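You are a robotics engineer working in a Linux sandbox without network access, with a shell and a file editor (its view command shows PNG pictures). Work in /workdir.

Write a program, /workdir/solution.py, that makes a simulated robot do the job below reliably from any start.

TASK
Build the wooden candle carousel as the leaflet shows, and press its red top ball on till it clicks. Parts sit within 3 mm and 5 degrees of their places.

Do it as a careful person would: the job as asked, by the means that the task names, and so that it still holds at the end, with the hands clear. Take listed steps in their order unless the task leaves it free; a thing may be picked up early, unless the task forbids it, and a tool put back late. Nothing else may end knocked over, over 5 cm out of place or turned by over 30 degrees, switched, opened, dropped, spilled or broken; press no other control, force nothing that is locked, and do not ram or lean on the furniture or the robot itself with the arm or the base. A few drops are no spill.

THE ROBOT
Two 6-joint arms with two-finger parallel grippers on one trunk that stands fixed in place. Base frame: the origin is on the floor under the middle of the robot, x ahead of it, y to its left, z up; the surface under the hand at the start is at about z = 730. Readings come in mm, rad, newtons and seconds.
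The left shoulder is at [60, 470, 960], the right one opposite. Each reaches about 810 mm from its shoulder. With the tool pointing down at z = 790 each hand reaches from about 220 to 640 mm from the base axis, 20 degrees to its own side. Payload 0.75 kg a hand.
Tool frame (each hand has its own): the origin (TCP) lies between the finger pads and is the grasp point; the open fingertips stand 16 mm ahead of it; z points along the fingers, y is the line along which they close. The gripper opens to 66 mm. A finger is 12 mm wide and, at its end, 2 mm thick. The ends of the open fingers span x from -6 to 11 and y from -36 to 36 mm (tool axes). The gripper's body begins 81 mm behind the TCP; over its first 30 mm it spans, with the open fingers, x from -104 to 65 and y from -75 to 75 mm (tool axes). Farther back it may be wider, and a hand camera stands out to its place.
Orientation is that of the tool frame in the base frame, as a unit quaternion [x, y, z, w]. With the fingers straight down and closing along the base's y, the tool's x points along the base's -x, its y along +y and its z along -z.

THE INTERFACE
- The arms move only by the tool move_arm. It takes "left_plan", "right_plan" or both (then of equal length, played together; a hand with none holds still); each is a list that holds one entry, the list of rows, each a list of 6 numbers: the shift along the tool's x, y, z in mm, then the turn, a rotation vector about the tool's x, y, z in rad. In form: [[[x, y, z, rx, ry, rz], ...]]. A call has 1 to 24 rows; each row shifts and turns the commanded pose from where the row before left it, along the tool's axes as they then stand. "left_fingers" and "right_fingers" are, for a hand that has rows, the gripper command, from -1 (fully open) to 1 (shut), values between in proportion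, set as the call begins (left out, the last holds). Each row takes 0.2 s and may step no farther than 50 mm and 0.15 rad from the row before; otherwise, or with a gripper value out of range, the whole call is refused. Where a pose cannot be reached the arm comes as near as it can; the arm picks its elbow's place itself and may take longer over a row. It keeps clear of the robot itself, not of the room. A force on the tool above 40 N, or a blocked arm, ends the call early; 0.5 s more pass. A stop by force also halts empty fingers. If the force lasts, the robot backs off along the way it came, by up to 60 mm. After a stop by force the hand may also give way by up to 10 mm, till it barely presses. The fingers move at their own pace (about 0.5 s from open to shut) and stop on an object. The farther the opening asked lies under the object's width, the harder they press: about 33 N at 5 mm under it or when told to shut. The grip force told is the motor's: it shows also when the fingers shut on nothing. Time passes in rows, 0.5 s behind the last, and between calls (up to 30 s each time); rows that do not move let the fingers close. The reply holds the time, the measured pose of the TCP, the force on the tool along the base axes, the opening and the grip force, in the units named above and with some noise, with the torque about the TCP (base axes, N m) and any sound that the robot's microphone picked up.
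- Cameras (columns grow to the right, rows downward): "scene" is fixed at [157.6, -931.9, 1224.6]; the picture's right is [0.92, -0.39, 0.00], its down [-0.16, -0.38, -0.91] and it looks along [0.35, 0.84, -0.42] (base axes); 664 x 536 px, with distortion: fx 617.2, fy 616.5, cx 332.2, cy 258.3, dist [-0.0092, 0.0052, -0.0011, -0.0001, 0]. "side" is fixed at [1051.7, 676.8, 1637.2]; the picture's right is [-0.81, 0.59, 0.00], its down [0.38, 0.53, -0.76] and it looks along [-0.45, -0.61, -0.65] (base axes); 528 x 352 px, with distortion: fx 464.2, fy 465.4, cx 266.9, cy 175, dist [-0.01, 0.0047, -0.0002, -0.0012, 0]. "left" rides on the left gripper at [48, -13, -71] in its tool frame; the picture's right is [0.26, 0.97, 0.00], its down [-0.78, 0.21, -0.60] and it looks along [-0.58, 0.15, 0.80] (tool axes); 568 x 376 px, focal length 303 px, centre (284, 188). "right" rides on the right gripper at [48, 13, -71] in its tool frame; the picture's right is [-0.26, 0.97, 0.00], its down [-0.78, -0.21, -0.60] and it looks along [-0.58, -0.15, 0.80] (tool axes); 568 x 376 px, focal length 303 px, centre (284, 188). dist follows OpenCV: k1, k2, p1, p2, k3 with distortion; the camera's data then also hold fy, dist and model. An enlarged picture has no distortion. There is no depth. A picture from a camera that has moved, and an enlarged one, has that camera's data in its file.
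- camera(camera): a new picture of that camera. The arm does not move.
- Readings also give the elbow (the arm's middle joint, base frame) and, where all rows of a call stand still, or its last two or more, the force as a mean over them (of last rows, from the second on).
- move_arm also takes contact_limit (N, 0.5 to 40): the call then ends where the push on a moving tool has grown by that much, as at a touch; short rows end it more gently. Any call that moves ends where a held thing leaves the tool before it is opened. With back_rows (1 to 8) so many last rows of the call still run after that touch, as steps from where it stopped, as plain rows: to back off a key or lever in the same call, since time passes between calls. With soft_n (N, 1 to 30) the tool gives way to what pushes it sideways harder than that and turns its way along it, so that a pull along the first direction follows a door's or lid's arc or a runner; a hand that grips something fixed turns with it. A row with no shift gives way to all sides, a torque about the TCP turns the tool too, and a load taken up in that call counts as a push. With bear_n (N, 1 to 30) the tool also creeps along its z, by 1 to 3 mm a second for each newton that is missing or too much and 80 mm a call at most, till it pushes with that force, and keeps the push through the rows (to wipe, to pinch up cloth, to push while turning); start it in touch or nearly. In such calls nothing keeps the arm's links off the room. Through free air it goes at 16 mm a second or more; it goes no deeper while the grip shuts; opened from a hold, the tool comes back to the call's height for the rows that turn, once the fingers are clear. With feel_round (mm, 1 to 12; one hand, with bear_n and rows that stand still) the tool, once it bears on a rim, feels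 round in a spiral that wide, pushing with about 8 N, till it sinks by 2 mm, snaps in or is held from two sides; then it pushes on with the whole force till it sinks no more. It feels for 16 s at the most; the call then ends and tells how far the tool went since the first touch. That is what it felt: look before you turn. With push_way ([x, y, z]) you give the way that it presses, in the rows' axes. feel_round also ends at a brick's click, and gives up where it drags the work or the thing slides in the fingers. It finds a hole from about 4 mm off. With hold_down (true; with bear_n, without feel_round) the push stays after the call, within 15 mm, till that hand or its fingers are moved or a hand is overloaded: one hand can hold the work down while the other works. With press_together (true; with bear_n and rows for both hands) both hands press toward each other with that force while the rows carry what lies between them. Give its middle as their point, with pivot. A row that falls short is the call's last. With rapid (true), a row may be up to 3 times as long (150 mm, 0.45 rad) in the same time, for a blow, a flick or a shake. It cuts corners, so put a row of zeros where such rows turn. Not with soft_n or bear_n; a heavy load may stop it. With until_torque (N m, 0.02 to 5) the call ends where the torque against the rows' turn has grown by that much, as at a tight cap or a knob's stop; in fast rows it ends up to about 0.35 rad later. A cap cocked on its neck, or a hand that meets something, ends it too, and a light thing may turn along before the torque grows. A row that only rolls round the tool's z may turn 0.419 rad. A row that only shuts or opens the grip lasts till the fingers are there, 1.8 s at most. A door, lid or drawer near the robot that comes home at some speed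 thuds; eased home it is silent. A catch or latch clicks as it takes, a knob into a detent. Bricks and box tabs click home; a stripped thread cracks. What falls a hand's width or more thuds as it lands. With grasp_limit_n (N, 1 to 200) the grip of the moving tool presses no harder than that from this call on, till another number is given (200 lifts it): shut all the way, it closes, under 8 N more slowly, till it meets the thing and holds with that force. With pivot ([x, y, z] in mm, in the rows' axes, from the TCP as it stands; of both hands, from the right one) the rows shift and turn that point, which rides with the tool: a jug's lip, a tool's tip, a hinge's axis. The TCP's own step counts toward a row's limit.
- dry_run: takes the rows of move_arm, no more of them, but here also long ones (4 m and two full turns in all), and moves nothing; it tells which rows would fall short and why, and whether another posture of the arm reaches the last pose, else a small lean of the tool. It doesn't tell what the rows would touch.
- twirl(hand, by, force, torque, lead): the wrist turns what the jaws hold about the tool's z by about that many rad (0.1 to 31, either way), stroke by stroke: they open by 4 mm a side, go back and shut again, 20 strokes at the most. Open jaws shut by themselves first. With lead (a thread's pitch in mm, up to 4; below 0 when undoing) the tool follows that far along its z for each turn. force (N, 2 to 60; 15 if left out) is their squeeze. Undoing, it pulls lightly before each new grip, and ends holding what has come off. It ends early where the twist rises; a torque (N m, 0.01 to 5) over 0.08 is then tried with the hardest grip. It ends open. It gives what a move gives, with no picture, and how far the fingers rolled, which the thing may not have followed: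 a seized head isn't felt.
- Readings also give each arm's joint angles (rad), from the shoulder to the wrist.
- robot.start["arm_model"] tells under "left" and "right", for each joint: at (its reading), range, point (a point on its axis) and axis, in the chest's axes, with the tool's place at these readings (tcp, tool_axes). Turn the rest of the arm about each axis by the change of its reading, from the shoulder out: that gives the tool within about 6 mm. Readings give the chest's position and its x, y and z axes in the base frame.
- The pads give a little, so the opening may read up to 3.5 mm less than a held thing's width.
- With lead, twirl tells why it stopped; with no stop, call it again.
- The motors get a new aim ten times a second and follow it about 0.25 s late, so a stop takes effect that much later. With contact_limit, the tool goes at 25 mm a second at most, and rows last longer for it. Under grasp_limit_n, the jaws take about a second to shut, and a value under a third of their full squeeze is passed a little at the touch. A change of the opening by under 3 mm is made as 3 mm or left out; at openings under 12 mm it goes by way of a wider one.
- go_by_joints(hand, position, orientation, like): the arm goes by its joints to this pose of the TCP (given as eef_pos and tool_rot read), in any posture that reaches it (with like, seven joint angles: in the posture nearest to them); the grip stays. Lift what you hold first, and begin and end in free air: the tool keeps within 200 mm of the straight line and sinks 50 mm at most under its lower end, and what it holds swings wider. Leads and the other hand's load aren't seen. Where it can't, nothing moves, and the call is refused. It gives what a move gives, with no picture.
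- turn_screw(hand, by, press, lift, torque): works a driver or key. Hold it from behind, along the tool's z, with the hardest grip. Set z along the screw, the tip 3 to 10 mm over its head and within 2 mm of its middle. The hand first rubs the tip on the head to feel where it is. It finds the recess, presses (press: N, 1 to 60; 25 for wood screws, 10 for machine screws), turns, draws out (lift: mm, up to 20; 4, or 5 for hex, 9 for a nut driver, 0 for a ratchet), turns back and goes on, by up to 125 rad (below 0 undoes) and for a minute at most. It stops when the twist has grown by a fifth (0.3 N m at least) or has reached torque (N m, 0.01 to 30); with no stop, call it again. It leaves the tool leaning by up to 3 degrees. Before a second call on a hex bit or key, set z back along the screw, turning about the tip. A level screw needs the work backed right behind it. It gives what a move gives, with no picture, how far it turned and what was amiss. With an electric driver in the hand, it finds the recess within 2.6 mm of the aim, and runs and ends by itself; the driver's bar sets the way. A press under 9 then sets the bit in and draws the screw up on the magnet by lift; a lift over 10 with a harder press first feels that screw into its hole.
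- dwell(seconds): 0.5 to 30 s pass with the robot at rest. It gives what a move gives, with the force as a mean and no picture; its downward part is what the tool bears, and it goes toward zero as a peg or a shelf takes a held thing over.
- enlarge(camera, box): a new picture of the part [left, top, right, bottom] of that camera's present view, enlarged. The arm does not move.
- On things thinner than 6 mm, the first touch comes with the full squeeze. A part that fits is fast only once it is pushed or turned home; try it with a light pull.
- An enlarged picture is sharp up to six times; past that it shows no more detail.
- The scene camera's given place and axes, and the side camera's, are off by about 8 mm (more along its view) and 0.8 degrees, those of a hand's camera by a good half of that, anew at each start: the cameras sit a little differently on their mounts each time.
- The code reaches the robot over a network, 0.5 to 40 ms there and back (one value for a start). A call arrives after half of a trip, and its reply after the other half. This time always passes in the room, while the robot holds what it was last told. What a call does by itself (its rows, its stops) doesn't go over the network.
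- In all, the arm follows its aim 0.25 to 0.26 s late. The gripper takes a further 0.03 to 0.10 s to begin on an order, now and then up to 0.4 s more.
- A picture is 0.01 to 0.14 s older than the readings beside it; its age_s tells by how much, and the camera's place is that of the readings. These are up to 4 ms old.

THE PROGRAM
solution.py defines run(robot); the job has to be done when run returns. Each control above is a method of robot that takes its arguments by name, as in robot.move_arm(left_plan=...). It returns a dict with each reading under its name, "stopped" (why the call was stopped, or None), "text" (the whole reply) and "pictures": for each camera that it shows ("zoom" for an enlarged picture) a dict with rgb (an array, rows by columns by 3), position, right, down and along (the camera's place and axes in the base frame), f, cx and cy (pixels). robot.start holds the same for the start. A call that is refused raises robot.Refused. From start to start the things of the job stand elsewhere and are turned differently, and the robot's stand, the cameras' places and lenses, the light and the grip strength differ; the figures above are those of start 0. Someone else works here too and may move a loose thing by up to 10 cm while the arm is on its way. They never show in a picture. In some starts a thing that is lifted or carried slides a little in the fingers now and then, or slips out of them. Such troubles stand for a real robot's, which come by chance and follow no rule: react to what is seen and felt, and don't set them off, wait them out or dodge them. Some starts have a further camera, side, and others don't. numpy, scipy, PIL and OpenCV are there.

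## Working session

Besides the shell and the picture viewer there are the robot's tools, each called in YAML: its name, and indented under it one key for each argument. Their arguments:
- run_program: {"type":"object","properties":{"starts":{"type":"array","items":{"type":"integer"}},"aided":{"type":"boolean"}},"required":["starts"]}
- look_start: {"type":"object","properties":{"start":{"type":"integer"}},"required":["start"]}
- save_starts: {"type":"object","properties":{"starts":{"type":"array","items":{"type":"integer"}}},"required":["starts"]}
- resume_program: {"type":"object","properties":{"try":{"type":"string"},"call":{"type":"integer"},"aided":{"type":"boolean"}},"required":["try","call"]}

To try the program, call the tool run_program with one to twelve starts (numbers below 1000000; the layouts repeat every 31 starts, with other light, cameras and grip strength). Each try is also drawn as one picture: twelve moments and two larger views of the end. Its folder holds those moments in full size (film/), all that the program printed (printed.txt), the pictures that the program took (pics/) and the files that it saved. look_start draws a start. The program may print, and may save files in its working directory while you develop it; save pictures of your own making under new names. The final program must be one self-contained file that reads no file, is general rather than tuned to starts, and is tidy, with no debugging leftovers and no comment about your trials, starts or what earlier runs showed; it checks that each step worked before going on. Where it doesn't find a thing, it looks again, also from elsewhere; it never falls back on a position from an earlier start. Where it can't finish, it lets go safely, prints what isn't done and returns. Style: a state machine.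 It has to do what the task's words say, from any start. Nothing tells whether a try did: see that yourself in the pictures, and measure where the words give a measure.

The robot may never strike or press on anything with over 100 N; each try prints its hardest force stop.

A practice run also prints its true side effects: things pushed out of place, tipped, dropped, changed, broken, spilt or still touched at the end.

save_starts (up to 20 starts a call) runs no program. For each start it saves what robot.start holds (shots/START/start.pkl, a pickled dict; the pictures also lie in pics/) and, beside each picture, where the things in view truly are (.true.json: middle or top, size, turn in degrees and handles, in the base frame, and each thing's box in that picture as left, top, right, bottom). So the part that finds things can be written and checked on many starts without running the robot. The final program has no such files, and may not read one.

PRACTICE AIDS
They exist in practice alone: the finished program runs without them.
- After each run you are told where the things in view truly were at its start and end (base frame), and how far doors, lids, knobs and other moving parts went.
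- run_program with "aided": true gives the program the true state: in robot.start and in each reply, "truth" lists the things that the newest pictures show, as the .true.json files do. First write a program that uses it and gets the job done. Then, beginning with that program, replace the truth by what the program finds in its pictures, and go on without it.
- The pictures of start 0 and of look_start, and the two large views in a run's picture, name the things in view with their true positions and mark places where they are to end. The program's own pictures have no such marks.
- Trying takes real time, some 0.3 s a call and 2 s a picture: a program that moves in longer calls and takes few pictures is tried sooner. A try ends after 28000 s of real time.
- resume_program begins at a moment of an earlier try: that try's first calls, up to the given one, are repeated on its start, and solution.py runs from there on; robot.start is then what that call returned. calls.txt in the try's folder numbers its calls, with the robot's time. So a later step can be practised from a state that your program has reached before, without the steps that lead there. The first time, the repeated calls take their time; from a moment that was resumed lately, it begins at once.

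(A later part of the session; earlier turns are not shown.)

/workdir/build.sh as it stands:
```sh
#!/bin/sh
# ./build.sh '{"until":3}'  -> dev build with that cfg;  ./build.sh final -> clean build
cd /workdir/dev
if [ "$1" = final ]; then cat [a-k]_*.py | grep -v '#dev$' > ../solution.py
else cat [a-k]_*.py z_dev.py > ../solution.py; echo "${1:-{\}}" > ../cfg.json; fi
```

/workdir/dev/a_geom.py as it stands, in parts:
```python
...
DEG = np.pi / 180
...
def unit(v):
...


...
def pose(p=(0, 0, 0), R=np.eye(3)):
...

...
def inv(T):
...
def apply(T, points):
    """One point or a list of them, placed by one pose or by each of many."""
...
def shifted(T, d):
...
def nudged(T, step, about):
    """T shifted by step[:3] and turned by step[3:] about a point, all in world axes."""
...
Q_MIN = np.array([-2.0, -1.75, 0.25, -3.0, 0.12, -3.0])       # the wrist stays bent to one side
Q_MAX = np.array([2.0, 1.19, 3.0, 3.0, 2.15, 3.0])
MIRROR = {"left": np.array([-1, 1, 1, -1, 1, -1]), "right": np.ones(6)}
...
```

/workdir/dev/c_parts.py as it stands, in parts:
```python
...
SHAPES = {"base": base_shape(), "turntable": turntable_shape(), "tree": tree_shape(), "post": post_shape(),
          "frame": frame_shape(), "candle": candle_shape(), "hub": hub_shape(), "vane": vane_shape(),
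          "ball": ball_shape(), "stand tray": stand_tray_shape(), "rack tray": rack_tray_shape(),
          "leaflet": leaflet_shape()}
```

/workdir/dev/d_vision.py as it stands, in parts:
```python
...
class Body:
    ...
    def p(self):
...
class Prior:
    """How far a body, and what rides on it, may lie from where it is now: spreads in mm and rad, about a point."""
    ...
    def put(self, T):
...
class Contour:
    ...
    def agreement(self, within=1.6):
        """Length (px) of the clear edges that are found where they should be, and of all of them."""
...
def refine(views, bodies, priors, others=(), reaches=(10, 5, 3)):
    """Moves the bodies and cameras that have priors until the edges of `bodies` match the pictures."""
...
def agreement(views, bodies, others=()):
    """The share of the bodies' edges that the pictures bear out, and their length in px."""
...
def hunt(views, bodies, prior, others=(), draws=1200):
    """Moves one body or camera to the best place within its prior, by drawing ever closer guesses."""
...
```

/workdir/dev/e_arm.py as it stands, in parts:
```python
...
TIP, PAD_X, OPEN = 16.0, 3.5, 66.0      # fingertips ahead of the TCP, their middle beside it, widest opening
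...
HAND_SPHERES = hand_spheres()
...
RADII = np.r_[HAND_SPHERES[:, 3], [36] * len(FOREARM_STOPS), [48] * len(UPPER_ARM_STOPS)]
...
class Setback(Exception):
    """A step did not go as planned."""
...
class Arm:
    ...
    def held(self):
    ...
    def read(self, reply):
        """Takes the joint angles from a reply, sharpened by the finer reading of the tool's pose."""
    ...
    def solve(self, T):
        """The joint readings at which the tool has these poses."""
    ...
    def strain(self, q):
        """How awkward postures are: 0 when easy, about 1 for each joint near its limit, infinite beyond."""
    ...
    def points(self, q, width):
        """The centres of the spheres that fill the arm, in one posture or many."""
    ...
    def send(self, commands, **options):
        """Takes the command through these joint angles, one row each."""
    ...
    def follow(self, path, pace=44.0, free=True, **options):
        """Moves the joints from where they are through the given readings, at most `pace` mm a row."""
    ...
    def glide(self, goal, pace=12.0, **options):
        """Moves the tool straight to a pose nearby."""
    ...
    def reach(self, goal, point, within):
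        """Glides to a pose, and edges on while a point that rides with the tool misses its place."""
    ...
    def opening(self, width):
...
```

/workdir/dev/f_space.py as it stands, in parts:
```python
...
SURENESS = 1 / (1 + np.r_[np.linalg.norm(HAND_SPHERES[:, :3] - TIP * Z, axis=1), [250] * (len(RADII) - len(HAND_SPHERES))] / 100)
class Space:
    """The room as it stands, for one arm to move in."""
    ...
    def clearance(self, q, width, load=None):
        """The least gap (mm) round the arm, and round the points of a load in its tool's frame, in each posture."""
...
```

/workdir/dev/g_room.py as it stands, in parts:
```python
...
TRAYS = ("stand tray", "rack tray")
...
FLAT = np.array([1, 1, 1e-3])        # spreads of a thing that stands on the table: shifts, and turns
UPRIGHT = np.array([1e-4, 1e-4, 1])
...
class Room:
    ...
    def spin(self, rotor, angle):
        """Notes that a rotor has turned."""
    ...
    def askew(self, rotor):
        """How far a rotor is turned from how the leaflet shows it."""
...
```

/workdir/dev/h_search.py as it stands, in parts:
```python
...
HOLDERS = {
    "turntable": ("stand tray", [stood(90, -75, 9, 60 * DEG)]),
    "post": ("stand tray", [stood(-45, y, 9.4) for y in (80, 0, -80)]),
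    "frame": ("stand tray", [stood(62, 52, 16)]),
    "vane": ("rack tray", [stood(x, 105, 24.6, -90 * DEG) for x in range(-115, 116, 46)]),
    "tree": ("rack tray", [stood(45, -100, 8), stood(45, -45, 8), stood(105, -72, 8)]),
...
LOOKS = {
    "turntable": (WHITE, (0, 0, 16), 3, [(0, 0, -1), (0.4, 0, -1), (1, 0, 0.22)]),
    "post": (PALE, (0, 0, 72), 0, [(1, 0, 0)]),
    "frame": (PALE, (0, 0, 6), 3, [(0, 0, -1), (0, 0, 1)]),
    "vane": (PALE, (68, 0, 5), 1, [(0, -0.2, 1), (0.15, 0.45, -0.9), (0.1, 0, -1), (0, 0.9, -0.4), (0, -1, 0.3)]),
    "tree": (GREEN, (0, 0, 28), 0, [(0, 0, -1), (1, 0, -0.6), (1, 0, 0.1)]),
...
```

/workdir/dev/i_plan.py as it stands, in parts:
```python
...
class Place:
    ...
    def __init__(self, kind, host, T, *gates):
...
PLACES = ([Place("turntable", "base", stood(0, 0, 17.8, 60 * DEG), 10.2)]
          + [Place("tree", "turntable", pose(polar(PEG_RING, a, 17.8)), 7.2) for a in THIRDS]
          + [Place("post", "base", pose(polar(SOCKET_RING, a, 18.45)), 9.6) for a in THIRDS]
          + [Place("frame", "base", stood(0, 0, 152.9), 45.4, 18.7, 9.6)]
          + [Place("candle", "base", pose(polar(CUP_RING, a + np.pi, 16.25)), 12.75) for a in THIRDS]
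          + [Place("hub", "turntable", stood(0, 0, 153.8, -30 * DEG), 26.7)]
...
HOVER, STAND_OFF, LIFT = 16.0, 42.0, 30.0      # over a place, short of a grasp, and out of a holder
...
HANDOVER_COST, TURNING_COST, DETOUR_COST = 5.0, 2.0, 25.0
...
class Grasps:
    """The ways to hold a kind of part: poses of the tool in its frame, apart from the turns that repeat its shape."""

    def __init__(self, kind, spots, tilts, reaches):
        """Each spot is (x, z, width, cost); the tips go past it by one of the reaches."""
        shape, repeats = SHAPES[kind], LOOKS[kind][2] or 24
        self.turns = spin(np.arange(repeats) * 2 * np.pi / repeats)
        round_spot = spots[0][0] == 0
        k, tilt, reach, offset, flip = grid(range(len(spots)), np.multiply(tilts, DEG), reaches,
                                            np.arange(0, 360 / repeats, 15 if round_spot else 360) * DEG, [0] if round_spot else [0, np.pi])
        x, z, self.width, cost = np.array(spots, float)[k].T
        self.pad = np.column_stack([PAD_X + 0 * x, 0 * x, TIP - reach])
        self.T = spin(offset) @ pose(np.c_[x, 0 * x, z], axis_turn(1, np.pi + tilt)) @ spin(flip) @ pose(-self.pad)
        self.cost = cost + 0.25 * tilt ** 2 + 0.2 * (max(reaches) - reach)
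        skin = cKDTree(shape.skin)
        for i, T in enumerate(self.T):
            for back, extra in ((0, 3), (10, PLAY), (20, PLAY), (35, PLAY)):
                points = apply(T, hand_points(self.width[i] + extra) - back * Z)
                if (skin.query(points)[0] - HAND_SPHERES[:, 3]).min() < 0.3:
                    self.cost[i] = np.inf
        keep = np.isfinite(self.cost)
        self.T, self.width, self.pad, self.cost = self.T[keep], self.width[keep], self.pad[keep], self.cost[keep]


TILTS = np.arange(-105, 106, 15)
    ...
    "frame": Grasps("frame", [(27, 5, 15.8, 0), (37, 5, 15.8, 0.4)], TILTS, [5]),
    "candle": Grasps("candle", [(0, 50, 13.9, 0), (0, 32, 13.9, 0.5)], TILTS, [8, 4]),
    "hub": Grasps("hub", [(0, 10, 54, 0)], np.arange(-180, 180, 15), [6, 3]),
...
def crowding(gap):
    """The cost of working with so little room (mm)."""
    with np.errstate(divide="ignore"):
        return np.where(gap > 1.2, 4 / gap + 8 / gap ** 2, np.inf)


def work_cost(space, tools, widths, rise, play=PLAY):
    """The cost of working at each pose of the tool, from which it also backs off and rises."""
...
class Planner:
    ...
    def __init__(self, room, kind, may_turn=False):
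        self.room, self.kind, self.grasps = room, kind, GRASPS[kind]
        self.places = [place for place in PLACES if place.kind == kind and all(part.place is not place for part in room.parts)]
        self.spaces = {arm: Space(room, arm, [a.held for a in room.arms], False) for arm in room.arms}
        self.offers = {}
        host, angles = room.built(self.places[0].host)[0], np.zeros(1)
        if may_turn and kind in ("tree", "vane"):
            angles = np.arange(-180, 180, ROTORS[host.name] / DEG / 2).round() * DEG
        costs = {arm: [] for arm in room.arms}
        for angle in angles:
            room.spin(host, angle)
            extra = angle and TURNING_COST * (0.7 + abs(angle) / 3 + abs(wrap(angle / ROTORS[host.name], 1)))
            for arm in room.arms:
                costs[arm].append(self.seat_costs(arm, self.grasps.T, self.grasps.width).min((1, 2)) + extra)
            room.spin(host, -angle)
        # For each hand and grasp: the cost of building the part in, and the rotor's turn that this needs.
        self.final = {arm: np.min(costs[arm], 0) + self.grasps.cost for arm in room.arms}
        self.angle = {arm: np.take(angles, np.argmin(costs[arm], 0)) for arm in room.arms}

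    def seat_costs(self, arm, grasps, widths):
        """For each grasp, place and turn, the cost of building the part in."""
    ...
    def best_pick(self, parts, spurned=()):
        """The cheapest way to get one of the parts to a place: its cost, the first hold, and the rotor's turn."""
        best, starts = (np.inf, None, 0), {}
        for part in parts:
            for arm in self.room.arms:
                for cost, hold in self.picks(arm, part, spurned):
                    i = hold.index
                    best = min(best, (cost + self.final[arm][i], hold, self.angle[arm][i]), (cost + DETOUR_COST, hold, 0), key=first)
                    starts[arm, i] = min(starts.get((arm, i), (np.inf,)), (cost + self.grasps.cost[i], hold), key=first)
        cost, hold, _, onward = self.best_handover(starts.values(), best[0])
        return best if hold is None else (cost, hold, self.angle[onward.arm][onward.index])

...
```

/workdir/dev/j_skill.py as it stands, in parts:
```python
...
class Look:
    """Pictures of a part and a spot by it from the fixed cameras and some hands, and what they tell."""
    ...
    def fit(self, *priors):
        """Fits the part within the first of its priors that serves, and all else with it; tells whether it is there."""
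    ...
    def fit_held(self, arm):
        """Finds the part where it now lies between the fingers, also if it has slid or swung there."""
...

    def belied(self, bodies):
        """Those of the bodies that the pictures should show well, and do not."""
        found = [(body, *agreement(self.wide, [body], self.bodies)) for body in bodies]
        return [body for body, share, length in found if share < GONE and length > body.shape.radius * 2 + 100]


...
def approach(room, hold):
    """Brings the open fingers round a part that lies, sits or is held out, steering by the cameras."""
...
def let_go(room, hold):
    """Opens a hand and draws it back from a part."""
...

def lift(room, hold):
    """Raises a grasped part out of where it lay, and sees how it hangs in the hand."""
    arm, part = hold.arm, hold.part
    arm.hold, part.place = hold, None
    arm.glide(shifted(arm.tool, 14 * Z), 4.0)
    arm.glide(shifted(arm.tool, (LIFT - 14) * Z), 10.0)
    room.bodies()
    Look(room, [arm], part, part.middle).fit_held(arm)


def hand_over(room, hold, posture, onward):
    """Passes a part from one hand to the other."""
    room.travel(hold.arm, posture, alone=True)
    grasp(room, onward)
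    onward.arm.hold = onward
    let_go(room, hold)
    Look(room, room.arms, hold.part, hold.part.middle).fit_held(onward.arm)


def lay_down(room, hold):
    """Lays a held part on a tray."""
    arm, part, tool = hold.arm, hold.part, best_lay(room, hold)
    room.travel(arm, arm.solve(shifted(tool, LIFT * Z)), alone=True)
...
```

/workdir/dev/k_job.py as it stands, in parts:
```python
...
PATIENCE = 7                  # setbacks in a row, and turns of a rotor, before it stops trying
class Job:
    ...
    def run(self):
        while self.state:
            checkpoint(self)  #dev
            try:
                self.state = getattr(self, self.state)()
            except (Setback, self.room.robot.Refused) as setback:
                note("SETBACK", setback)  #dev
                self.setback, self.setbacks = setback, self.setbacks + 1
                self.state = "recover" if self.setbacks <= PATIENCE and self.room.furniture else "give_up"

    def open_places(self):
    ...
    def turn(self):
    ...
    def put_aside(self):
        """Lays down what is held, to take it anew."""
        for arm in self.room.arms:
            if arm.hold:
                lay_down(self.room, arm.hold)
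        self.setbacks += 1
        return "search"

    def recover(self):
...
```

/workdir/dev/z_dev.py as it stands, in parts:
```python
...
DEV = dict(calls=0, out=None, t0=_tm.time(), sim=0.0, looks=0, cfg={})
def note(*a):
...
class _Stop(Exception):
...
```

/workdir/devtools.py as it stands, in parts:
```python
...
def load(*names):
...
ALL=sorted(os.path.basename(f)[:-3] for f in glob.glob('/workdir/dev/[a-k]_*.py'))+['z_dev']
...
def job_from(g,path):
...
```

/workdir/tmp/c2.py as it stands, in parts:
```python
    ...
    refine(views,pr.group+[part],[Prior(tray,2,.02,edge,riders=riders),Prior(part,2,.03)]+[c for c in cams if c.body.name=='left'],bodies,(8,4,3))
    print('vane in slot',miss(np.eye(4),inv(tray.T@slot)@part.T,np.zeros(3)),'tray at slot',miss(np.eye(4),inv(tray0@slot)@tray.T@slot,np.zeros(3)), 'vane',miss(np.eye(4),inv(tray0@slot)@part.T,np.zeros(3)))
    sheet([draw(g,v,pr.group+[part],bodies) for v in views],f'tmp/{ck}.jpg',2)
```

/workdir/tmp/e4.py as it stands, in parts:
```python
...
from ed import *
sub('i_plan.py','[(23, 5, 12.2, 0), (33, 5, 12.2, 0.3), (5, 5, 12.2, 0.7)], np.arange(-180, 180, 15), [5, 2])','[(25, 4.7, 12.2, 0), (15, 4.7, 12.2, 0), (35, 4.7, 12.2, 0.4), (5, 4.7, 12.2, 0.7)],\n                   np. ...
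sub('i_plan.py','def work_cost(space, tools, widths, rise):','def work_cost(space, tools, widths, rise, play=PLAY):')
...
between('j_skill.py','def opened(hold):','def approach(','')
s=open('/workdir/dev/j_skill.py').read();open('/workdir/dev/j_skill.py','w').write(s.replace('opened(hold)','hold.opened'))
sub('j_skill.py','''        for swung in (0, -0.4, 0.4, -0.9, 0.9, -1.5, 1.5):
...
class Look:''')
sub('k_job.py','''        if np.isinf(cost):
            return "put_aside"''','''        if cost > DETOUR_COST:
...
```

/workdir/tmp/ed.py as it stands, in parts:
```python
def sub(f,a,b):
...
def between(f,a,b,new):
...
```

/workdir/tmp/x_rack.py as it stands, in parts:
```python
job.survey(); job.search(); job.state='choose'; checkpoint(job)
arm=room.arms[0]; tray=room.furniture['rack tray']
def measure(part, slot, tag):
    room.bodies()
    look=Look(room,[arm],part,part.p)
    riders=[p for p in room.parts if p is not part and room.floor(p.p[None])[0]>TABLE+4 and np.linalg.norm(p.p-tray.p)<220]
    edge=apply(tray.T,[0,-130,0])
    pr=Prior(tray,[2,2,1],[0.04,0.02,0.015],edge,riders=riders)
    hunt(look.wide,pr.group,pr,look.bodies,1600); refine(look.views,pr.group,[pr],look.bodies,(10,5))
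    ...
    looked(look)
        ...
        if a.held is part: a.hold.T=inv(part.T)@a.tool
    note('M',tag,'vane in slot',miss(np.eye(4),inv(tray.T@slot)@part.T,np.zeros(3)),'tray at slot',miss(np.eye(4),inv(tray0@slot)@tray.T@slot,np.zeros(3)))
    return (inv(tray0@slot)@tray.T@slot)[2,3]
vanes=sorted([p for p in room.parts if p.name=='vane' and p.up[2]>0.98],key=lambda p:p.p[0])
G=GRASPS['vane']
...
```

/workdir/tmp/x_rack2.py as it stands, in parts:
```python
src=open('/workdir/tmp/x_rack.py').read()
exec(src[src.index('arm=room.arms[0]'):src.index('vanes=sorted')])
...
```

resume_program:
  try: "024_start17"
  call: 926

```text
start 17: the program ran to its end; ended at 1045 s after 218 calls; force stops 0; side effects: none; picture: runs/027_start17/film.png
truly, at the start (base frame, mm): carousel base middle [535.0, 0.0, 744.0], turned -90.0 degrees; carousel turntable middle [605.0, -327.0, 829.0], turned -90.0 degrees; little fir tree middle [560.0, 207.0, 767.0], turned -90.0 degrees; turned post middle [470.0, -172.0, 811.0], turned -90.0 degrees; small red candle middle [405.0, -172.0, 773.0], turned -90.0 degrees; little fir tree middle [560.0, 152.0, 767.0], turned -90.0 degrees; turned post middle [470.0, -252.0, 811.0], turned -90.0 degrees; small red candle middle [405.0, -252.0, 773.0], turned -90.0 degrees; little fir tree middle [620.0, 180.0, 767.0], turned -90.0 degrees; turned post middle [470.0, -332.0, 811.0], turned -90.0 degrees; small red candle middle [405.0, -332.0, 773.0], turned -90.0 degrees; three-armed top frame middle [592.0, -200.0, 751.0], turned -90.0 degrees; vane hub middle [364.0, 121.0, 746.0], turned 121.0 degrees; wooden vane middle [400.0, 310.0, 756.0], turned -90.0 degrees; wooden vane middle [446.0, 310.0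, 756.0], turned -90.0 degrees; wooden vane middle [492.0, 310.0, 756.0], turned -90.0 degrees
truly, at the end (base frame, mm): carousel base middle [535.0, 0.0, 744.0], turned -90.0 degrees; carousel turntable middle [535.0, 0.0, 838.0], turned 151.0 degrees; little fir tree middle [548.0, -22.0, 795.0], turned 48.0 degrees; turned post middle [593.0, 0.0, 821.0], turned -166.0 degrees; small red candle middle [573.0, -64.0, 781.0], turned 46.0 degrees; little fir tree middle [547.0, 23.0, 795.0], turned 122.0 degrees; turned post middle [506.0, 50.0, 820.0], turned 149.0 degrees; small red candle middle [572.0, 66.0, 781.0], turned 166.0 degrees; little fir tree middle [509.0, 0.0, 795.0], turned -132.0 degrees; turned post middle [507.0, -50.0, 820.0], turned -135.0 degrees; small red candle middle [460.0, 0.0, 781.0], turned 106.0 degrees; three-armed top frame middle [550.0, 1.0, 888.0], turned -89.0 degrees; vane hub middle [535.0, 0.0, 911.0], turned -150.0 degrees; wooden vane middle [412.0, 315.0, 756.0], turned -93.0 degrees; wooden vane middle [458.0, 313.0, 756.0], turned -93.0 degrees; wooden vane middle [503.0, 311.0, 756.0], turned -94.0 degrees
```

```bash
cd /workdir; r=$(ls -d runs/*_start17 | tail -1); grep " M \|Error\|Setback\|said" $r/log.txt | sed -E 's/^\[([0-9]+) [0-9]+s [0-9]+r\]/\1/; s/, / /g; s/vane in slot/v/; s/tray at slot/t/' | cut -c1-150
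```

```text
941 M up9 F (200,[0,0,0,2,0,0],[0,0,0,0,0,0]) v [-0.3 -0.2 -1.4 -1.4 0.9 1.7] t [0.7 1.5 -1.8 0.2 -0.6 -0.3]
955 M up9 F (200,[0,0,0,-2,0,0],[0,0,0,0,0,0]) v [1.0 0.1 0.6 -1.8 1.4 0.9] t [-0.4 2.3 -3.4 0.0 -0.8 -0.5]
967 M up9 F (200,[0,0,0,0,0,3],[0,0,0,0,0,0]) v [1.6 3.3 -13.0 -1.6 -0.0 -0.8] t [-0.3 0.8 2.7 0.0 0.3 -0.1]
983 M up9 F (200,[0,0,0,0,0,-3],[0,0,0,0,0,0]) v [0.5 3.0 0.2 -2.2 1.4 0.8] t [-0.2 2.0 -3.6 -0.1 -0.7 -0.2]
999 M up9 F (200,[0,0,-1.5,0,0,0],[0,0,0,0,0,0]) v [-0.6 6.3 -6.2 -0.6 -0.6 0.9] t [0.6 -0.6 1.3 0.1 0.5 0.2]
1014 M up9 F (200,[0,1.5,0,0,0,0],[0,0,0,0,0,0]) v [2.1 5.8 -14.3 -1.9 -0.5 1.1] t [-0.0 -1.0 1.2 0.1 0.5 0.1]
1028 M up9 F (200,[0,-1.5,0,0,0,0],[0,0,0,0,0,0]) v [3.1 4.7 -20.8 -0.5 -7.2 1.2] t [-0.1 -0.9 0.9 0.1 0.3 0.2]
1042 M up9 F (200,[0,0,0,0,0,0],[2.5,0,0,0,0,0]) v [-3.8 2.8 -21.7 1.0 -6.5 6.0] t [-0.6 -8.2 2.2 -0.6 0.2 1.4]
1059 M up9 F (200,[0,0,0,0,0,0],[-2.5,0,0,0,0,0]) v [2.9 -11.8 -20.6 0.8 -8.0 9.9] t [0.0 1.5 -0.2 0.6 -0.2 -0.3]
1073 M up9 F (200,[0,0,0,0,0,0],[0,2.5,0,0,0,0]) v [-0.6 -11.7 -19.1 3.2 -7.3 9.8] t [-0.3 -0.1 0.5 -0.0 0.2 -0.4]
1087 M up9 F (200,[0,0,0,0,0,0],[0,-2.5,0,0,0,0]) v [-1.5 1.6 -18.1 -1.1 -8.2 8.8] t [-1.0 -8.1 0.7 -0.3 0.2 0.8]
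1104 M up9 F (200,[0,0,0,0,0,0],[0,0,0,0,2,0]) v [4.8 -16.0 -21.9 6.2 -10.5 14.5] t [-0.4 0.3 0.7 -0.1 0.5 -0.5]
1118 M up9 F (200,[0,0,0,0,0,0],[0,0,0,0,-2,0]) v [7.5 -14.7 -17.7 5.7 -8.3 18.3] t [-0.8 0.4 0.4 -0.2 0.2 -0.4]
1129 M up9 F (200,[0,0,0,0,0,0],[0,0,0,2,0,0]) v [1.5 -19.5 -17.9 0.8 -8.2 20.8] t [0.3 0.1 0.3 -0.0 0.2 -0.2]
1140 M up9 F (200,[0,0,0,0,0,0],[0,0,0,-2,0,0]) v [6.2 -17.2 -16.8 5.7 -9.5 22.6] t [0.4 0.3 0.0 0.1 0.0 -0.2]
```

```bash
cd /workdir && cat > tmp/x_rack3.py <<'EOF'
src=open('/workdir/tmp/x_rack.py').read()
exec(src[src.index('arm=room.arms[0]'):src.index('vanes=sorted')].replace("note('M',tag,","note('M',tag,'F',arm.F,"))
hold=job.plan; part=hold.part
slot=min(HOLDERS['vane'][1],key=lambda T:np.linalg.norm((tray.T@T)[:3,3]-part.p))
approach(room,hold)
D=np.r_[1,1,1,DEG,DEG,DEG]
def off(e):
    e=np.array(e,float)*D; return pose(e[:3],turn(e[3:]))
keep=hold.T.copy(); pad=apply(hold.T,hold.pad)
about=lambda x,p=pad: pose(p)@off(x)@pose(-p)
others=[p for p in room.parts if p.name=='vane' and p.up[2]>.98 and p is not part and not p.place]
for e in DEV['cfg']['errors']:
  for force,wiggle in DEV['cfg']['ways']:
    arm.F=(force,wiggle,e).__repr__().replace(' ','')
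    tray0=tray.T.copy(); T0=tray.T@slot
    goal=T0@about(e)@keep
    arm.glide(goal@pose(-6*Z),8.0); arm.reach(goal,apply(goal,hold.pad),0.8)
    arm.send(np.tile(arm.command,(4 if force>100 else 8,1)),left_fingers=1.0,grasp_limit_n=force)
    start=arm.tool; hold.T=inv(T0)@start; arm.hold=hold
    if wiggle:
        ts=np.linspace(0,1,13)[1:]
        path=[shifted(T0@about([0,0,0,wiggle*np.sin(t*4*np.pi),0.8*t,0],np.array([0,0,-5.]))@hold.T,7*t*Z) for t in ts]
        arm.follow(arm.solve(np.array(path)),0.8,False)
    else: arm.glide(shifted(start,7*Z),4.0,free=False)
    up=measure(part,slot,'')
    arm.glide(start,4.0,free=False); arm.hold=None
    arm.send(np.tile(arm.command,(3,1)),grasp_limit_n=200,**arm.opening(hold.opened))
    Prior(tray,0,0,riders=others).put(tray0); hold.T=keep; part.T=tray.T@slot
    look=Look(room,[arm],part,part.p); pr=Prior(tray,2*FLAT,0.01*UPRIGHT,riders=others+[part])
    hunt(look.wide,pr.group,pr,look.bodies,800); refine(look.views,pr.group,[pr],look.bodies,(10,5)); look.fit(Prior(part,1.5,0.03))
    if np.linalg.norm(part.p-(tray.T@slot)[:3,3])>3.5: note('M out of slot'); raise _Stop()
EOF
./build.sh '{"script":"tmp/x_rack3.py","resume":"runs/024_start17/ck0926_fetch.pkl","errors":[[0,0,0,0,0,0],[0,0,0,2,0,0],[0,0,0,-2,0,0],[0,0,0,0,0,-3],[0,0,0,0,0,3],[0,1.2,0,0,0,0],[0,-1.2,0,0,0,0]],"ways":[[200,0],[4,0],[200,1.8]]}'
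```

```text
(no output)
```

resume_program:
  try: "024_start17"
  call: 926

```text
start 17: the program ran to its end; ended at 1149 s after 327 calls; force stops 0; side effects: none; picture: runs/028_start17/film.png
truly, at the start (base frame, mm): carousel base middle [535.0, 0.0, 744.0], turned -90.0 degrees; carousel turntable middle [605.0, -327.0, 829.0], turned -90.0 degrees; little fir tree middle [560.0, 207.0, 767.0], turned -90.0 degrees; turned post middle [470.0, -172.0, 811.0], turned -90.0 degrees; small red candle middle [405.0, -172.0, 773.0], turned -90.0 degrees; little fir tree middle [560.0, 152.0, 767.0], turned -90.0 degrees; turned post middle [470.0, -252.0, 811.0], turned -90.0 degrees; small red candle middle [405.0, -252.0, 773.0], turned -90.0 degrees; little fir tree middle [620.0, 180.0, 767.0], turned -90.0 degrees; turned post middle [470.0, -332.0, 811.0], turned -90.0 degrees; small red candle middle [405.0, -332.0, 773.0], turned -90.0 degrees; three-armed top frame middle [592.0, -200.0, 751.0], turned -90.0 degrees; vane hub middle [364.0, 121.0, 746.0], turned 121.0 degrees; wooden vane middle [400.0, 310.0, 756.0], turned -90.0 degrees; wooden vane middle [446.0, 310.0, 756.0], turned -90.0 degrees; wooden vane middle [492.0, 310.0, 756.0], turned -90.0 degrees
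truly, at the end (base frame, mm): carousel base middle [535.0, 0.0, 744.0], turned -90.0 degrees; carousel turntable middle [535.0, 0.0, 838.0], turned 151.0 degrees; little fir tree middle [548.0, -22.0, 795.0], turned 48.0 degrees; turned post middle [593.0, 0.0, 821.0], turned -166.0 degrees; small red candle middle [573.0, -64.0, 781.0], turned 46.0 degrees; little fir tree middle [547.0, 23.0, 795.0], turned 122.0 degrees; turned post middle [506.0, 50.0, 820.0], turned 149.0 degrees; small red candle middle [572.0, 66.0, 781.0], turned 166.0 degrees; little fir tree middle [509.0, 0.0, 795.0], turned -132.0 degrees; turned post middle [507.0, -50.0, 820.0], turned -135.0 degrees; small red candle middle [460.0, 0.0, 781.0], turned 106.0 degrees; three-armed top frame middle [550.0, 1.0, 888.0], turned -89.0 degrees; vane hub middle [535.0, 0.0, 911.0], turned -150.0 degrees; wooden vane middle [395.0, 311.0, 756.0], turned -91.0 degrees; wooden vane middle [441.0, 311.0, 756.0], turned -91.0 degrees; wooden vane middle [487.0, 310.0, 756.0], turned -91.0 degrees
```

```bash
cd /workdir; r=$(ls -d runs/*_start17 | tail -1); grep " M \|Error\|Setback\|said" $r/log.txt | sed -E 's/^\[([0-9]+) [0-9]+s [0-9]+r\]/\1/; s/, / /g; s/vane in slot/v/; s/tray at slot/t/' | cut -c1-150
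```

```text
942 M  F (200,0,[0,0,0,0,0,0]) v [-0.7 -0.1 -6.7 0.2 -0.2 -0.0] t [0.6 1.1 0.5 0.2 0.0 -0.2]
957 M  F (4,0,[0,0,0,0,0,0]) v [-0.7 0.0 -5.4 -0.9 0.2 0.3] t [-0.5 -0.8 -0.2 0.0 0.0 0.1]
973 M  F (200,1.8,[0,0,0,0,0,0]) v [-0.4 -0.2 -6.3 -0.2 -1.5 0.6] t [-0.4 -0.3 0.1 0.1 0.1 0.0]
990 M  F (200,0,[0,0,0,2,0,0]) v [-0.3 -0.2 -0.1 -1.3 0.2 2.2] t [0.2 1.8 -2.1 0.1 -0.5 -0.3]
1007 M  F (4,0,[0,0,0,2,0,0]) v [-0.8 -0.0 -5.5 -2.1 0.3 0.2] t [-0.6 -0.1 0.1 0.1 0.0 -0.0]
1021 M  F (200,1.8,[0,0,0,2,0,0]) v [-0.0 -0.1 -6.0 -0.7 -0.8 0.4] t [-0.5 -0.1 0.1 0.1 0.1 -0.0]
1037 M  F (200,0,[0,0,0,-2,0,0]) v [-0.6 -0.2 0.1 0.7 0.5 1.2] t [-0.8 1.8 -1.7 0.1 -0.7 -0.3]
1052 M  F (4,0,[0,0,0,-2,0,0]) v [-0.7 -0.1 -5.3 -0.6 0.6 1.5] t [0.4 1.1 0.6 0.2 0.1 -0.1]
1067 M  F (200,1.8,[0,0,0,-2,0,0]) v [-0.6 -0.2 -7.5 0.4 -2.0 1.1] t [-0.6 -0.5 -0.1 0.1 0.1 0.1]
1081 M  F (200,0,[0,0,0,0,0,-3]) v [-0.2 -0.1 0.3 -0.5 0.4 2.0] t [-0.1 1.5 -1.0 0.1 -0.2 0.3]
1098 M  F (4,0,[0,0,0,0,0,-3]) v [-0.3 -0.2 -0.0 -0.6 1.6 1.9] t [-0.3 1.3 0.3 0.1 0.1 -0.1]
1112 M  F (200,1.8,[0,0,0,0,0,-3]) v [-0.8 -0.2 -3.1 -1.1 -0.8 1.8] t [0.2 1.2 0.6 0.1 0.2 0.0]
1125 M  F (200,0,[0,0,0,0,0,3]) v [-1.7 -0.3 -5.1 -0.2 -0.1 -0.8] t [0.5 3.4 0.9 0.1 0.2 -0.5]
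1140 M  F (4,0,[0,0,0,0,0,3]) v [-0.2 0.1 -5.0 -1.2 1.1 -0.8] t [-0.1 1.1 1.1 0.1 0.3 -0.1]
1156 M  F (200,1.8,[0,0,0,0,0,3]) v [-0.2 0.3 -8.1 0.4 -2.9 -1.7] t [-0.1 1.6 0.9 0.2 0.2 -0.4]
1173 M  F (200,0,[0,1.2,0,0,0,0]) v [-0.7 -0.0 -8.6 -0.8 -2.0 0.5] t [0.1 0.2 0.6 0.2 0.1 -0.1]
1190 M  F (4,0,[0,1.2,0,0,0,0]) v [-0.8 0.0 -6.3 -1.3 0.3 0.9] t [-0.0 -0.9 0.5 0.2 0.2 0.1]
1204 M  F (200,1.8,[0,1.2,0,0,0,0]) v [-0.3 -0.0 -4.9 -0.4 -0.9 0.7] t [0.1 -1.1 0.8 0.1 0.2 -0.1]
1219 M  F (200,0,[0,-1.2,0,0,0,0]) v [-0.3 0.4 -5.0 -0.7 0.3 1.6] t [0.2 2.8 1.0 0.2 0.2 -0.3]
1233 M  F (4,0,[0,-1.2,0,0,0,0]) v [-0.7 -0.2 -6.4 -0.9 -0.5 1.7] t [0.7 3.0 0.7 0.1 0.2 -0.5]
1247 M  F (200,1.8,[0,-1.2,0,0,0,0]) v [-0.1 -0.1 -5.8 -0.4 -0.9 0.6] t [0.3 1.4 0.8 0.1 0.2 -0.3]
```

```bash
cd /workdir && cat tmp/ed.py
cat > tmp/e1.py <<'EOF'
import sys; sys.path.insert(0,'/workdir/tmp')
from ed import *
between('dev/j_skill.py','def lift(room, hold):','def hand_over(','''def lift(room, hold):
    """Raises a grasped part out of where it lay, and sees that it has come alone and how it hangs in the hand.

    A vane is rocked on the way out, as its peg binds in the rack when it is drawn the least bit askew."""
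    arm, part, start = hold.arm, hold.part, hold.arm.tool
    spot, share = part.p, np.linspace(0, 1, 25)[1:]
    if part.name == "vane" and part.up[2] > 0.99:
        rocking = np.c_[1.8 * np.sin(8 * np.pi * share), 0.8 * np.minimum(2 * share, 1), 1.2 * np.sin(6 * np.pi * share)] * DEG
        arm.follow(arm.solve(nudged(start, np.c_[np.outer(15 * share, Z), rocking @ part.T[:3, :3].T], spot - 5 * Z)), 0.9, False)
    else:
        arm.glide(shifted(start, 15 * Z), 4.0)
    arm.hold, part.place = hold, None
    look = Look(room, [arm], part, part.middle + 15 * Z)
    if any(look.raised(room.furniture[tray], spot) for tray in TRAYS):
        arm.glide(start, 4.0, free=False)
        let_go(room, hold)
        raise Setback(f"the {part.name} sticks in its holder")
    look.fit_held(arm)
    arm.glide(shifted(arm.tool, (LIFT - 15) * Z), 10.0)


''')
sub('dev/j_skill.py','''    def belied(self, bodies):''','''    def raised(self, tray, spot):
        """Whether a tray has been drawn up from the table at a spot."""
        before, (flat, _) = tray.T, agreement(self.wide, [tray], self.bodies)
        if flat > 0.78 or abs(apply(inv(before), spot))[:2].max() > 150:
            return False
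        prior = Prior(tray, [2, 2, 1], [0.035, 0.035, 0.01], tray.p + 130 * unit((tray.p - spot) * FLAT))
        hunt(self.wide, [tray], prior, self.bodies, 2400)
        refine(self.wide, [tray], [prior], self.bodies, (10, 5))
        rise, (tilted, _) = (apply(tray.T @ inv(before), spot) - spot)[2], agreement(self.wide, [tray], self.bodies)
        note("raised?", flat, tilted, rise)  #dev
        tray.T = before
        return rise > 3.5 and tilted > flat + 0.08

    def belied(self, bodies):''')
EOF
./py tmp/e1.py && sed -n 40,94p dev/a_geom.py
```

```text
def sub(f,a,b):
    f='/workdir/dev/'+f if '/' not in f else f
    s=open(f).read(); assert s.count(a)==1,(f,a,s.count(a)); open(f,'w').write(s.replace(a,b))
def between(f,a,b,new):
    f='/workdir/dev/'+f if '/' not in f else f
    s=open(f).read(); assert s.count(a)==1,(f,a,s.count(a)); i=s.index(a); j=len(s) if b is None else s.index(b,i); open(f,'w').write(s[:i]+new+s[j:])


def inv(T):
    Rt = np.swapaxes(T[..., :3, :3], -1, -2)
    return pose(-(Rt @ T[..., :3, 3:])[..., 0], Rt)


def apply(T, points):
    """One point or a list of them, placed by one pose or by each of many."""
    moved = np.atleast_2d(points) @ np.swapaxes(T[..., :3, :3], -1, -2) + T[..., None, :3, 3]
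    return moved if np.ndim(points) > 1 else moved[..., 0, :]


def shifted(T, d):
    return pose(T[..., :3, 3] + d, T[..., :3, :3])


def spin(angle):
    return pose(R=turn(np.multiply.outer(angle, Z)))


def nudged(T, step, about):
    """T shifted by step[:3] and turned by step[3:] about a point, all in world axes."""
    R = turn(step[..., 3:])
    return pose(about + step[..., :3] - (R @ about[..., None])[..., 0], R) @ T


def step_between(A, B, about):
    """The step for which nudged(A, step, about) is B."""
    D = B @ inv(A)
    shift = (D[..., :3, :3] @ about[..., None])[..., 0] + D[..., :3, 3] - about
    return np.concatenate([shift, rotvec(D[..., :3, :3])], -1)


def swing(a, b):
    """The shortest rotation that takes direction a to direction b."""
    axis = np.cross(a, b)
    if np.linalg.norm(axis) < 1e-9:
        axis = np.cross(a, [0.36, 0.48, 0.8]) * 1e-9
    return turn(unit(axis * 1e6) * np.arctan2(np.linalg.norm(axis), np.dot(a, b)))


def angle_between(a, b):
    return np.arccos(np.clip(np.sum(unit(a) * unit(b), -1), -1, 1))


def wrap(angle, period=2 * np.pi):
    return (angle + period / 2) % period - period / 2


def heading(T):
    return np.arctan2(T[..., 1, 0], T[..., 0, 0])


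def polar(radius, angle, z=0.0):
```

```bash
cd /workdir && cat > tmp/e1.py <<'EOF'
import sys; sys.path.insert(0,'/workdir/tmp')
from ed import *
sub('j_skill.py','''    spot, share = part.p, np.linspace(0, 1, 25)[1:]
''','''    arm.hold, part.place = hold, None
    spot, share = part.p, np.linspace(0, 1, 25)[1:]
''')
sub('j_skill.py','''        arm.glide(shifted(start, 15 * Z), 4.0)
    arm.hold, part.place = hold, None
''','''        arm.glide(shifted(start, 15 * Z), 4.0)
''')
EOF
./py tmp/e1.py; cat > tmp/c1.py <<'EOF'
from devtools import *
g=load(*ALL);globals().update(g)
job=job_from(g,'runs/024_start0/ck0829_choose.pkl');room=job.room
for p in list(room.parts):
    if p.name=='candle' and p.place: room.parts.remove(p)
place=[p for p in PLACES if p.kind=='candle']
G=Grasps("candle", [(0, 57, 13.9, 0),(0, 50, 13.9, 0), (0, 32, 13.9, 0.5)], np.arange(-105,106,7.5), [8, 4])
turns=spin(np.arange(72)*5*DEG)
for pl in place:
  for arm in room.arms:
    seat=room.seat(pl);tools=seat@turns@G.T[:,None]
    sp=Space(room,arm,[],False)
    c=work_cost(sp,tools,G.width[:,None],29)
    print(seat[:2,3],arm.hand,np.isfinite(c).sum(),c.min())
    if c.min()>1.2 and np.isfinite(c.min()):
      for n in np.argsort(c,None)[:12]:
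        i,k=np.unravel_index(n,c.shape)
        ways = [tools[i,k] @ pose(-back * Z) for back in (0, 15, STAND_OFF)] + [shifted(tools[i,k], share * 29 * Z) for share in (0.4, 1)]
        q=arm.solve(np.array(ways))
        print('   ',c[i,k].round(1),(np.degrees(np.arccos(-G.T[i][2,2]))*np.sign(G.T[i][2,0])).round(1),apply(G.T[i],G.pad[i])[2].round(),TIP-G.pad[i][2],k*5,sp.clearance(q,26).round(1),arm.strain(q).max().round(1),q[0].round(2))
EOF
./py tmp/c1.py
```

```text
[ 460.02 -139.49] left 255 1.1346562825276156
[ 460.02 -139.49] right 1907 0.2113628494469509
[ 571.85 -205.6 ] left 0 inf
[ 571.85 -205.6 ] right 1121 0.2280291715416804
[573.19 -75.71] left 15 2.77333052498536
    2.8 -67.5 57.0 4.0 300 [11.5 10.4 13.6 15.8 13.8] 2.3 [-0.74  1.16  0.88 -1.79  0.27  1.92]
    2.8 -60.0 57.0 4.0 300 [15.2 17.4 22.3 14.5 11.4] 2.4 [-0.75  1.16  0.78 -1.02  0.29  1.15]
    3.2 -67.5 57.0 4.0 305 [12.7 11.7 14.5 14.2 11.1] 2.7 [-0.77  1.14  0.92 -2.06  0.18  2.14]
    3.2 -60.0 57.0 4.0 305 [12.8 16.  23.1 12.1  8.9] 2.6 [-0.78  1.14  0.82 -0.89  0.2   0.98]
    3.3 -67.5 50.0 4.0 300 [ 9.3  7.5 10.4 13.2 15.2] 2.6 [-0.74  1.17  0.87 -1.81  0.27  1.94]
    3.4 -60.0 50.0 4.0 305 [12.5 15.5 19.9 12.8  9.9] 2.9 [-0.78  1.16  0.82 -0.92  0.19  1.01]
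    3.5 -67.5 50.0 4.0 305 [10.6  8.9 11.5 14.  12.8] 2.9 [-0.77  1.15  0.91 -2.09  0.18  2.17]
    3.6 -67.5 57.0 8.0 305 [13.  11.7 13.7 13.4 10.4] 3.1 [-0.77  1.16  0.89 -1.98  0.17  2.06]
    3.6 -60.0 57.0 8.0 305 [12.2 15.1 22.2 10.8  8.6] 3.0 [-0.78  1.16  0.78 -0.83  0.21  0.92]
    3.7 -75.0 57.0 4.0 320 [6.4 6.  7.9 6.8 6.1] 2.6 [-0.87  1.16  0.98  2.62  0.32 -2.69]
    4.0 -67.5 50.0 8.0 305 [11.4  9.  10.7 13.2 12.4] 3.3 [-0.77  1.17  0.88 -2.02  0.18  2.1 ]
    4.5 -75.0 57.0 4.0 305 [ 9.3  5.9  6.2 12.5 14. ] 2.5 [-0.77  1.16  0.97 -2.58  0.33  2.66]
[573.19 -75.71] right 0 inf
```

```bash
cd /workdir && cat > tmp/c1.py <<'EOF'
from devtools import *
g=load(*ALL);globals().update(g)
st=pickle.load(open('shots/0/start.pkl','rb'));print([j['range'] for j in st['arm_model']['right']['joints']] if 'joints' in st['arm_model']['right'] else st['arm_model']['right'])
job=job_from(g,'runs/024_start0/ck0829_choose.pkl');room=job.room
print([a.errors[:9].round(3) for a in room.arms])
for p in list(room.parts):
    if p.name=='candle' and p.place: room.parts.remove(p)
pl=[p for p in PLACES if p.kind=='candle'][2]
G=Grasps("candle", [(0, 59, 13.9, 0),(0, 50, 13.9, 0), (0, 36, 13.9, 0.5)], np.arange(-105,106,7.5), [8, 3])
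turns=spin(np.arange(72)*5*DEG)
arm=room.arms[1]
seat=room.seat(pl);tools=seat@turns@G.T[:,None]
sp=Space(room,arm,[],False)
ways = np.array([tools @ pose(-back * Z) for back in (0, 15, STAND_OFF)] + [shifted(tools, share * 29 * Z) for share in (0.4, 1)])
q=arm.solve(ways);ok=np.isfinite(arm.strain(q).max(0));idx=np.argwhere(ok)
for width in (26,20):
  gaps=np.array([sp.clearance(q[w][ok],width) for w in range(5)])
  for n in np.argsort(-gaps.min(0))[:10]:
    i,k=idx[n];w=gaps[:,n].argmin();pts=arm.points(q[w,i,k],width);gg=sp.gaps(pts,RADII)*SURENESS;s=gg.argmin()
    print(width,(np.degrees(np.arccos(-G.T[i][2,2]))*np.sign(G.T[i][2,0])).round(1),apply(G.T[i],G.pad[i])[2].round(),TIP-G.pad[i][2],k*5,gaps[:,n].round(1),arm.strain(q[:,i,k]).max().round(1),q[0,i,k].round(2),'sphere',HAND_SPHERES[s,:4].round() if s<len(HAND_SPHERES) else s,'at',apply(inv(room.base.T),pts[s]).round())
EOF
./py tmp/c1.py
```

```text
{'at': [0.64682, 0.23527, 0.00017, 1.39452, 0.00035, 1.52559, 0.64472], 'range': [[-3.05433, 3.05433], [-1.81514, 1.22173], [0.0, 0.0], [0.03491, 3.10669], [-3.05433, 3.05433], [-1.8326, 2.19911], [-3.05433, 3.05433]], 'point': [[60.0, -470.0, -48.1], [60.0, -470.0, 0.0], [60.0, -470.0, 0.0], [162.0, -393.0, 277.9], [321.3, -272.6, 266.1], [401.0, -212.5, 260.2], [399.8, -213.3, 155.5]], 'axis': [[0.0, 0.0, 1.0], [-0.6027, 0.798, 0.0], [0.0, 0.0, 0.0], [-0.6027, 0.798, 0.0], [0.7966, 0.6016, -0.0589], [-0.6027, 0.798, 0.0003], [-0.0111, -0.008, -0.9999]], 'slides': [False, False, False, False, False, False, False], 'tcp': [398.8, -214.1, 60.5], 'tool_axes': [[-0.9999, -0.0013, 0.0103], [-0.0013, 1.0, -0.0079], [-0.0103, -0.008, -0.9999]]}
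[array([-0.  ,  0.  , -0.01,  0.03,  0.02, -0.02, -0.3 ,  7.35, -2.24]), array([ 0.  ,  0.01, -0.  , -0.  , -0.01, -0.  , -2.16,  9.01, -0.12])]
26 -75.0 50.0 3.0 5 [2.  2.7 1.1 2.3 2.1] 0.2 [ 0.87  0.98  1.43 -2.02  0.88  2.48] sphere [  9.  -9. -11.   6.] at [-26.  38.  78.]
26 -82.5 59.0 8.0 5 [1.  2.7 1.2 1.8 2.1] 0.3 [ 0.87  1.03  1.41 -2.13  1.    2.56] sphere [ 10. -11. -20.   7.] at [11. 38. 73.]
26 -82.5 59.0 3.0 5 [1.7 2.9 0.8 3.8 3.6] 0.3 [ 0.88  1.02  1.43 -2.13  1.01  2.57] sphere [  9.  -9. -11.   6.] at [-27.  38.  78.]
26 -82.5 50.0 3.0 5 [0.7 2.  1.  2.1 3.5] 0.4 [ 0.88  1.04  1.42 -2.13  1.01  2.58] sphere [ 10. -11. -20.   7.] at [ 6. 38. 64.]
26 -75.0 59.0 3.0 5 [2.3 2.9 0.9 2.6 0.6] 0.2 [ 0.87  0.95  1.44 -2.01  0.87  2.46] sphere [-16. -18. -62.   9.] at [-27.  28. 143.]
26 -75.0 59.0 3.0 10 [0.5 5.5 5.3 1.8 0.5] 0.3 [ 0.84  0.93  1.51 -2.16  0.82  2.56] sphere [ 10. -11. -20.   7.] at [ 9. 35. 78.]
26 -75.0 36.0 3.0 5 [0.3 2.8 1.2 1.4 2.5] 0.2 [ 0.87  1.01  1.41 -2.03  0.89  2.5 ] sphere [ -0. -11. -20.   7.] at [ 9. 38. 64.]
26 -75.0 50.0 8.0 5 [-0.   2.8  1.3  0.2  0.1] 0.2 [ 0.86  0.99  1.41 -2.02  0.87  2.47] sphere [ -8.   0. -87.  16.] at [-51.  57. 102.]
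26 -82.5 50.0 8.0 5 [-0.   1.6  1.2  1.4  2. ] 0.4 [ 0.87  1.05  1.4  -2.14  1.    2.57] sphere [ 10. -11. -20.   7.] at [11. 38. 64.]
26 -75.0 50.0 3.0 10 [-0.2  3.8  5.5  1.2  1.2] 0.3 [ 0.84  0.95  1.5  -2.17  0.83  2.57] sphere [ 10. -11. -20.   7.] at [ 9. 35. 69.]
20 -82.5 59.0 3.0 10 [1.5 4.6 3.1 3.4 3.5] 0.6 [ 0.85  0.99  1.5  -2.27  0.97  2.66] sphere [ 10. -11. -20.   7.] at [ 8. 38. 73.]
20 -75.0 50.0 3.0 10 [1.3 4.5 3.3 1.5 1.2] 0.3 [ 0.84  0.95  1.5  -2.17  0.83  2.57] sphere [ -8.   0. -87.  16.] at [-55.  49. 132.]
20 -75.0 59.0 3.0 10 [1.4 4.6 3.  1.8 0.5] 0.3 [ 0.84  0.93  1.51 -2.16  0.82  2.56] sphere [-16. -18. -62.   9.] at [-24.  26. 143.]
20 -75.0 59.0 3.0 15 [0.5 3.8 2.1 1.8 0.4] 0.6 [ 0.81  0.91  1.56 -2.32  0.79  2.66] sphere [-16. -18. -62.   9.] at [-20.  20. 143.]
20 -82.5 50.0 3.0 10 [0.4 1.9 3.2 1.9 3.6] 0.6 [ 0.85  1.01  1.49 -2.28  0.98  2.67] sphere [ 10. -11. -20.   7.] at [ 8. 38. 64.]
20 -82.5 59.0 8.0 10 [0.1 4.5 3.4 0.9 1.2] 0.6 [ 0.84  1.    1.48 -2.27  0.96  2.66] sphere [ 11. -14. -32.   9.] at [ 2. 34. 73.]
20 -75.0 36.0 3.0 10 [-0.   2.8  3.4  1.1  1.6] 0.4 [ 0.84  0.99  1.48 -2.18  0.84  2.59] sphere [ 10. -11. -20.   7.] at [ 8. 38. 55.]
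20 -75.0 36.0 8.0 5 [-0.4  1.4 -0.6 -0.1  0.2] 0.2 [ 0.86  1.03  1.39 -2.03  0.88  2.49] sphere [ -0. -11. -20.   7.] at [-27.  38.  74.]
20 -82.5 59.0 3.0 15 [-0.7  1.5  2.2  1.6  3.6] 1.0 [ 0.82  0.97  1.55 -2.42  0.95  2.75] sphere [ 11. -14. -32.   9.] at [-0. 30. 74.]
20 -75.0 50.0 8.0 5 [-0.   1.  -0.7  0.2  0.1] 0.2 [ 0.86  0.99  1.41 -2.02  0.87  2.47] sphere [ -0. -11. -20.   7.] at [-27.  38.  88.]
```

```bash
cd /workdir && cat > tmp/e1.py <<'EOF'
import sys; sys.path.insert(0,'/workdir/tmp')
from ed import *
sub('i_plan.py','''    def __init__(self, kind, spots, tilts, reaches):
        """Each spot is (x, z, width, cost); the tips go past it by one of the reaches."""
        shape, repeats = SHAPES[kind], LOOKS[kind][2] or 24
''','''    def __init__(self, kind, spots, tilts, reaches, sides=24):
        """Each spot is (x, z, width, cost); the tips go past it by one of the reaches. A round part is tried from so many sides."""
        shape, repeats = SHAPES[kind], LOOKS[kind][2] or sides
''')
sub('i_plan.py','''[(0, 50, 13.9, 0), (0, 32, 13.9, 0.5)], TILTS, [8, 4]),''','''[(0, 50, 13.9, 0), (0, 57, 13.9, 0.2), (0, 32, 13.9, 0.5)], np.arange(-90, 91, 7.5), [8, 4], 72),''')
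sub('i_plan.py','4 / gap + 8 / gap ** 2','4 / gap + 14 / gap ** 2')
sub('i_plan.py','''                costs[arm].append(self.seat_costs(arm, self.grasps.T, self.grasps.width).min((1, 2)) + extra)
            room.spin(host, -angle)
''','''                costs[arm].append(self.seat_costs(arm, self.grasps.T, self.grasps.width).min(2) + extra)
            room.spin(host, -angle)
        which = list(range(len(self.places)))
        if host is room.base:                          # the hardest place goes first, while its neighbours are still out of the way
            which = [np.argmax(np.min(list(costs.values()), (0, 1, 2)))]
        self.places, costs = [self.places[k] for k in which], {arm: np.array(costs[arm])[..., which].min(2) for arm in room.arms}
''')
sub('i_plan.py','''                    best = min(best, (cost + self.final[arm][i], hold, self.angle[arm][i]), (cost + DETOUR_COST, hold, 0), key=first)
''','''                    best = min(best, (cost + self.final[arm][i], hold, self.angle[arm][i]), (cost + detour, hold, 0), key=first)
''')
sub('i_plan.py','''        best, starts = (np.inf, None, 0), {}
''','''        best, starts, detour = (np.inf, None, 0), {}, DETOUR_COST + np.min(list(self.final.values()))
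''')
sub('a_geom.py','Q_MAX = np.array([2.0, 1.19,','Q_MAX = np.array([2.0, 1.205,')
sub('k_job.py','''                self.setback, self.setbacks = setback, self.setbacks + 1
                self.state = "recover" if self.setbacks <= PATIENCE and self.room.furniture else "give_up"
''','''                self.setback, self.setbacks = setback, self.setbacks + 1
                self.state = "recover" if self.setbacks <= PATIENCE and self.room.furniture else "give_up"
''')
sub('k_job.py','''            if arm.hold:
                lay_down(self.room, arm.hold)
        self.setbacks += 1
        return "search"
''','''            if arm.hold:
                kind = arm.held.name
                lay_down(self.room, arm.hold)
                raise Setback(f"the {kind} had to be laid down")
''')
EOF
./py tmp/e1.py; ./build.sh '{"resume":"runs/024_start17/ck0926_fetch.pkl","state":"choose","states":60}'; (./py tmp/p1.py 0,2,5,7,8,9,11,12,14,15,18,19,3,17 > tmp/p1.out 2>&1 &)
```

```text
(no output)
```

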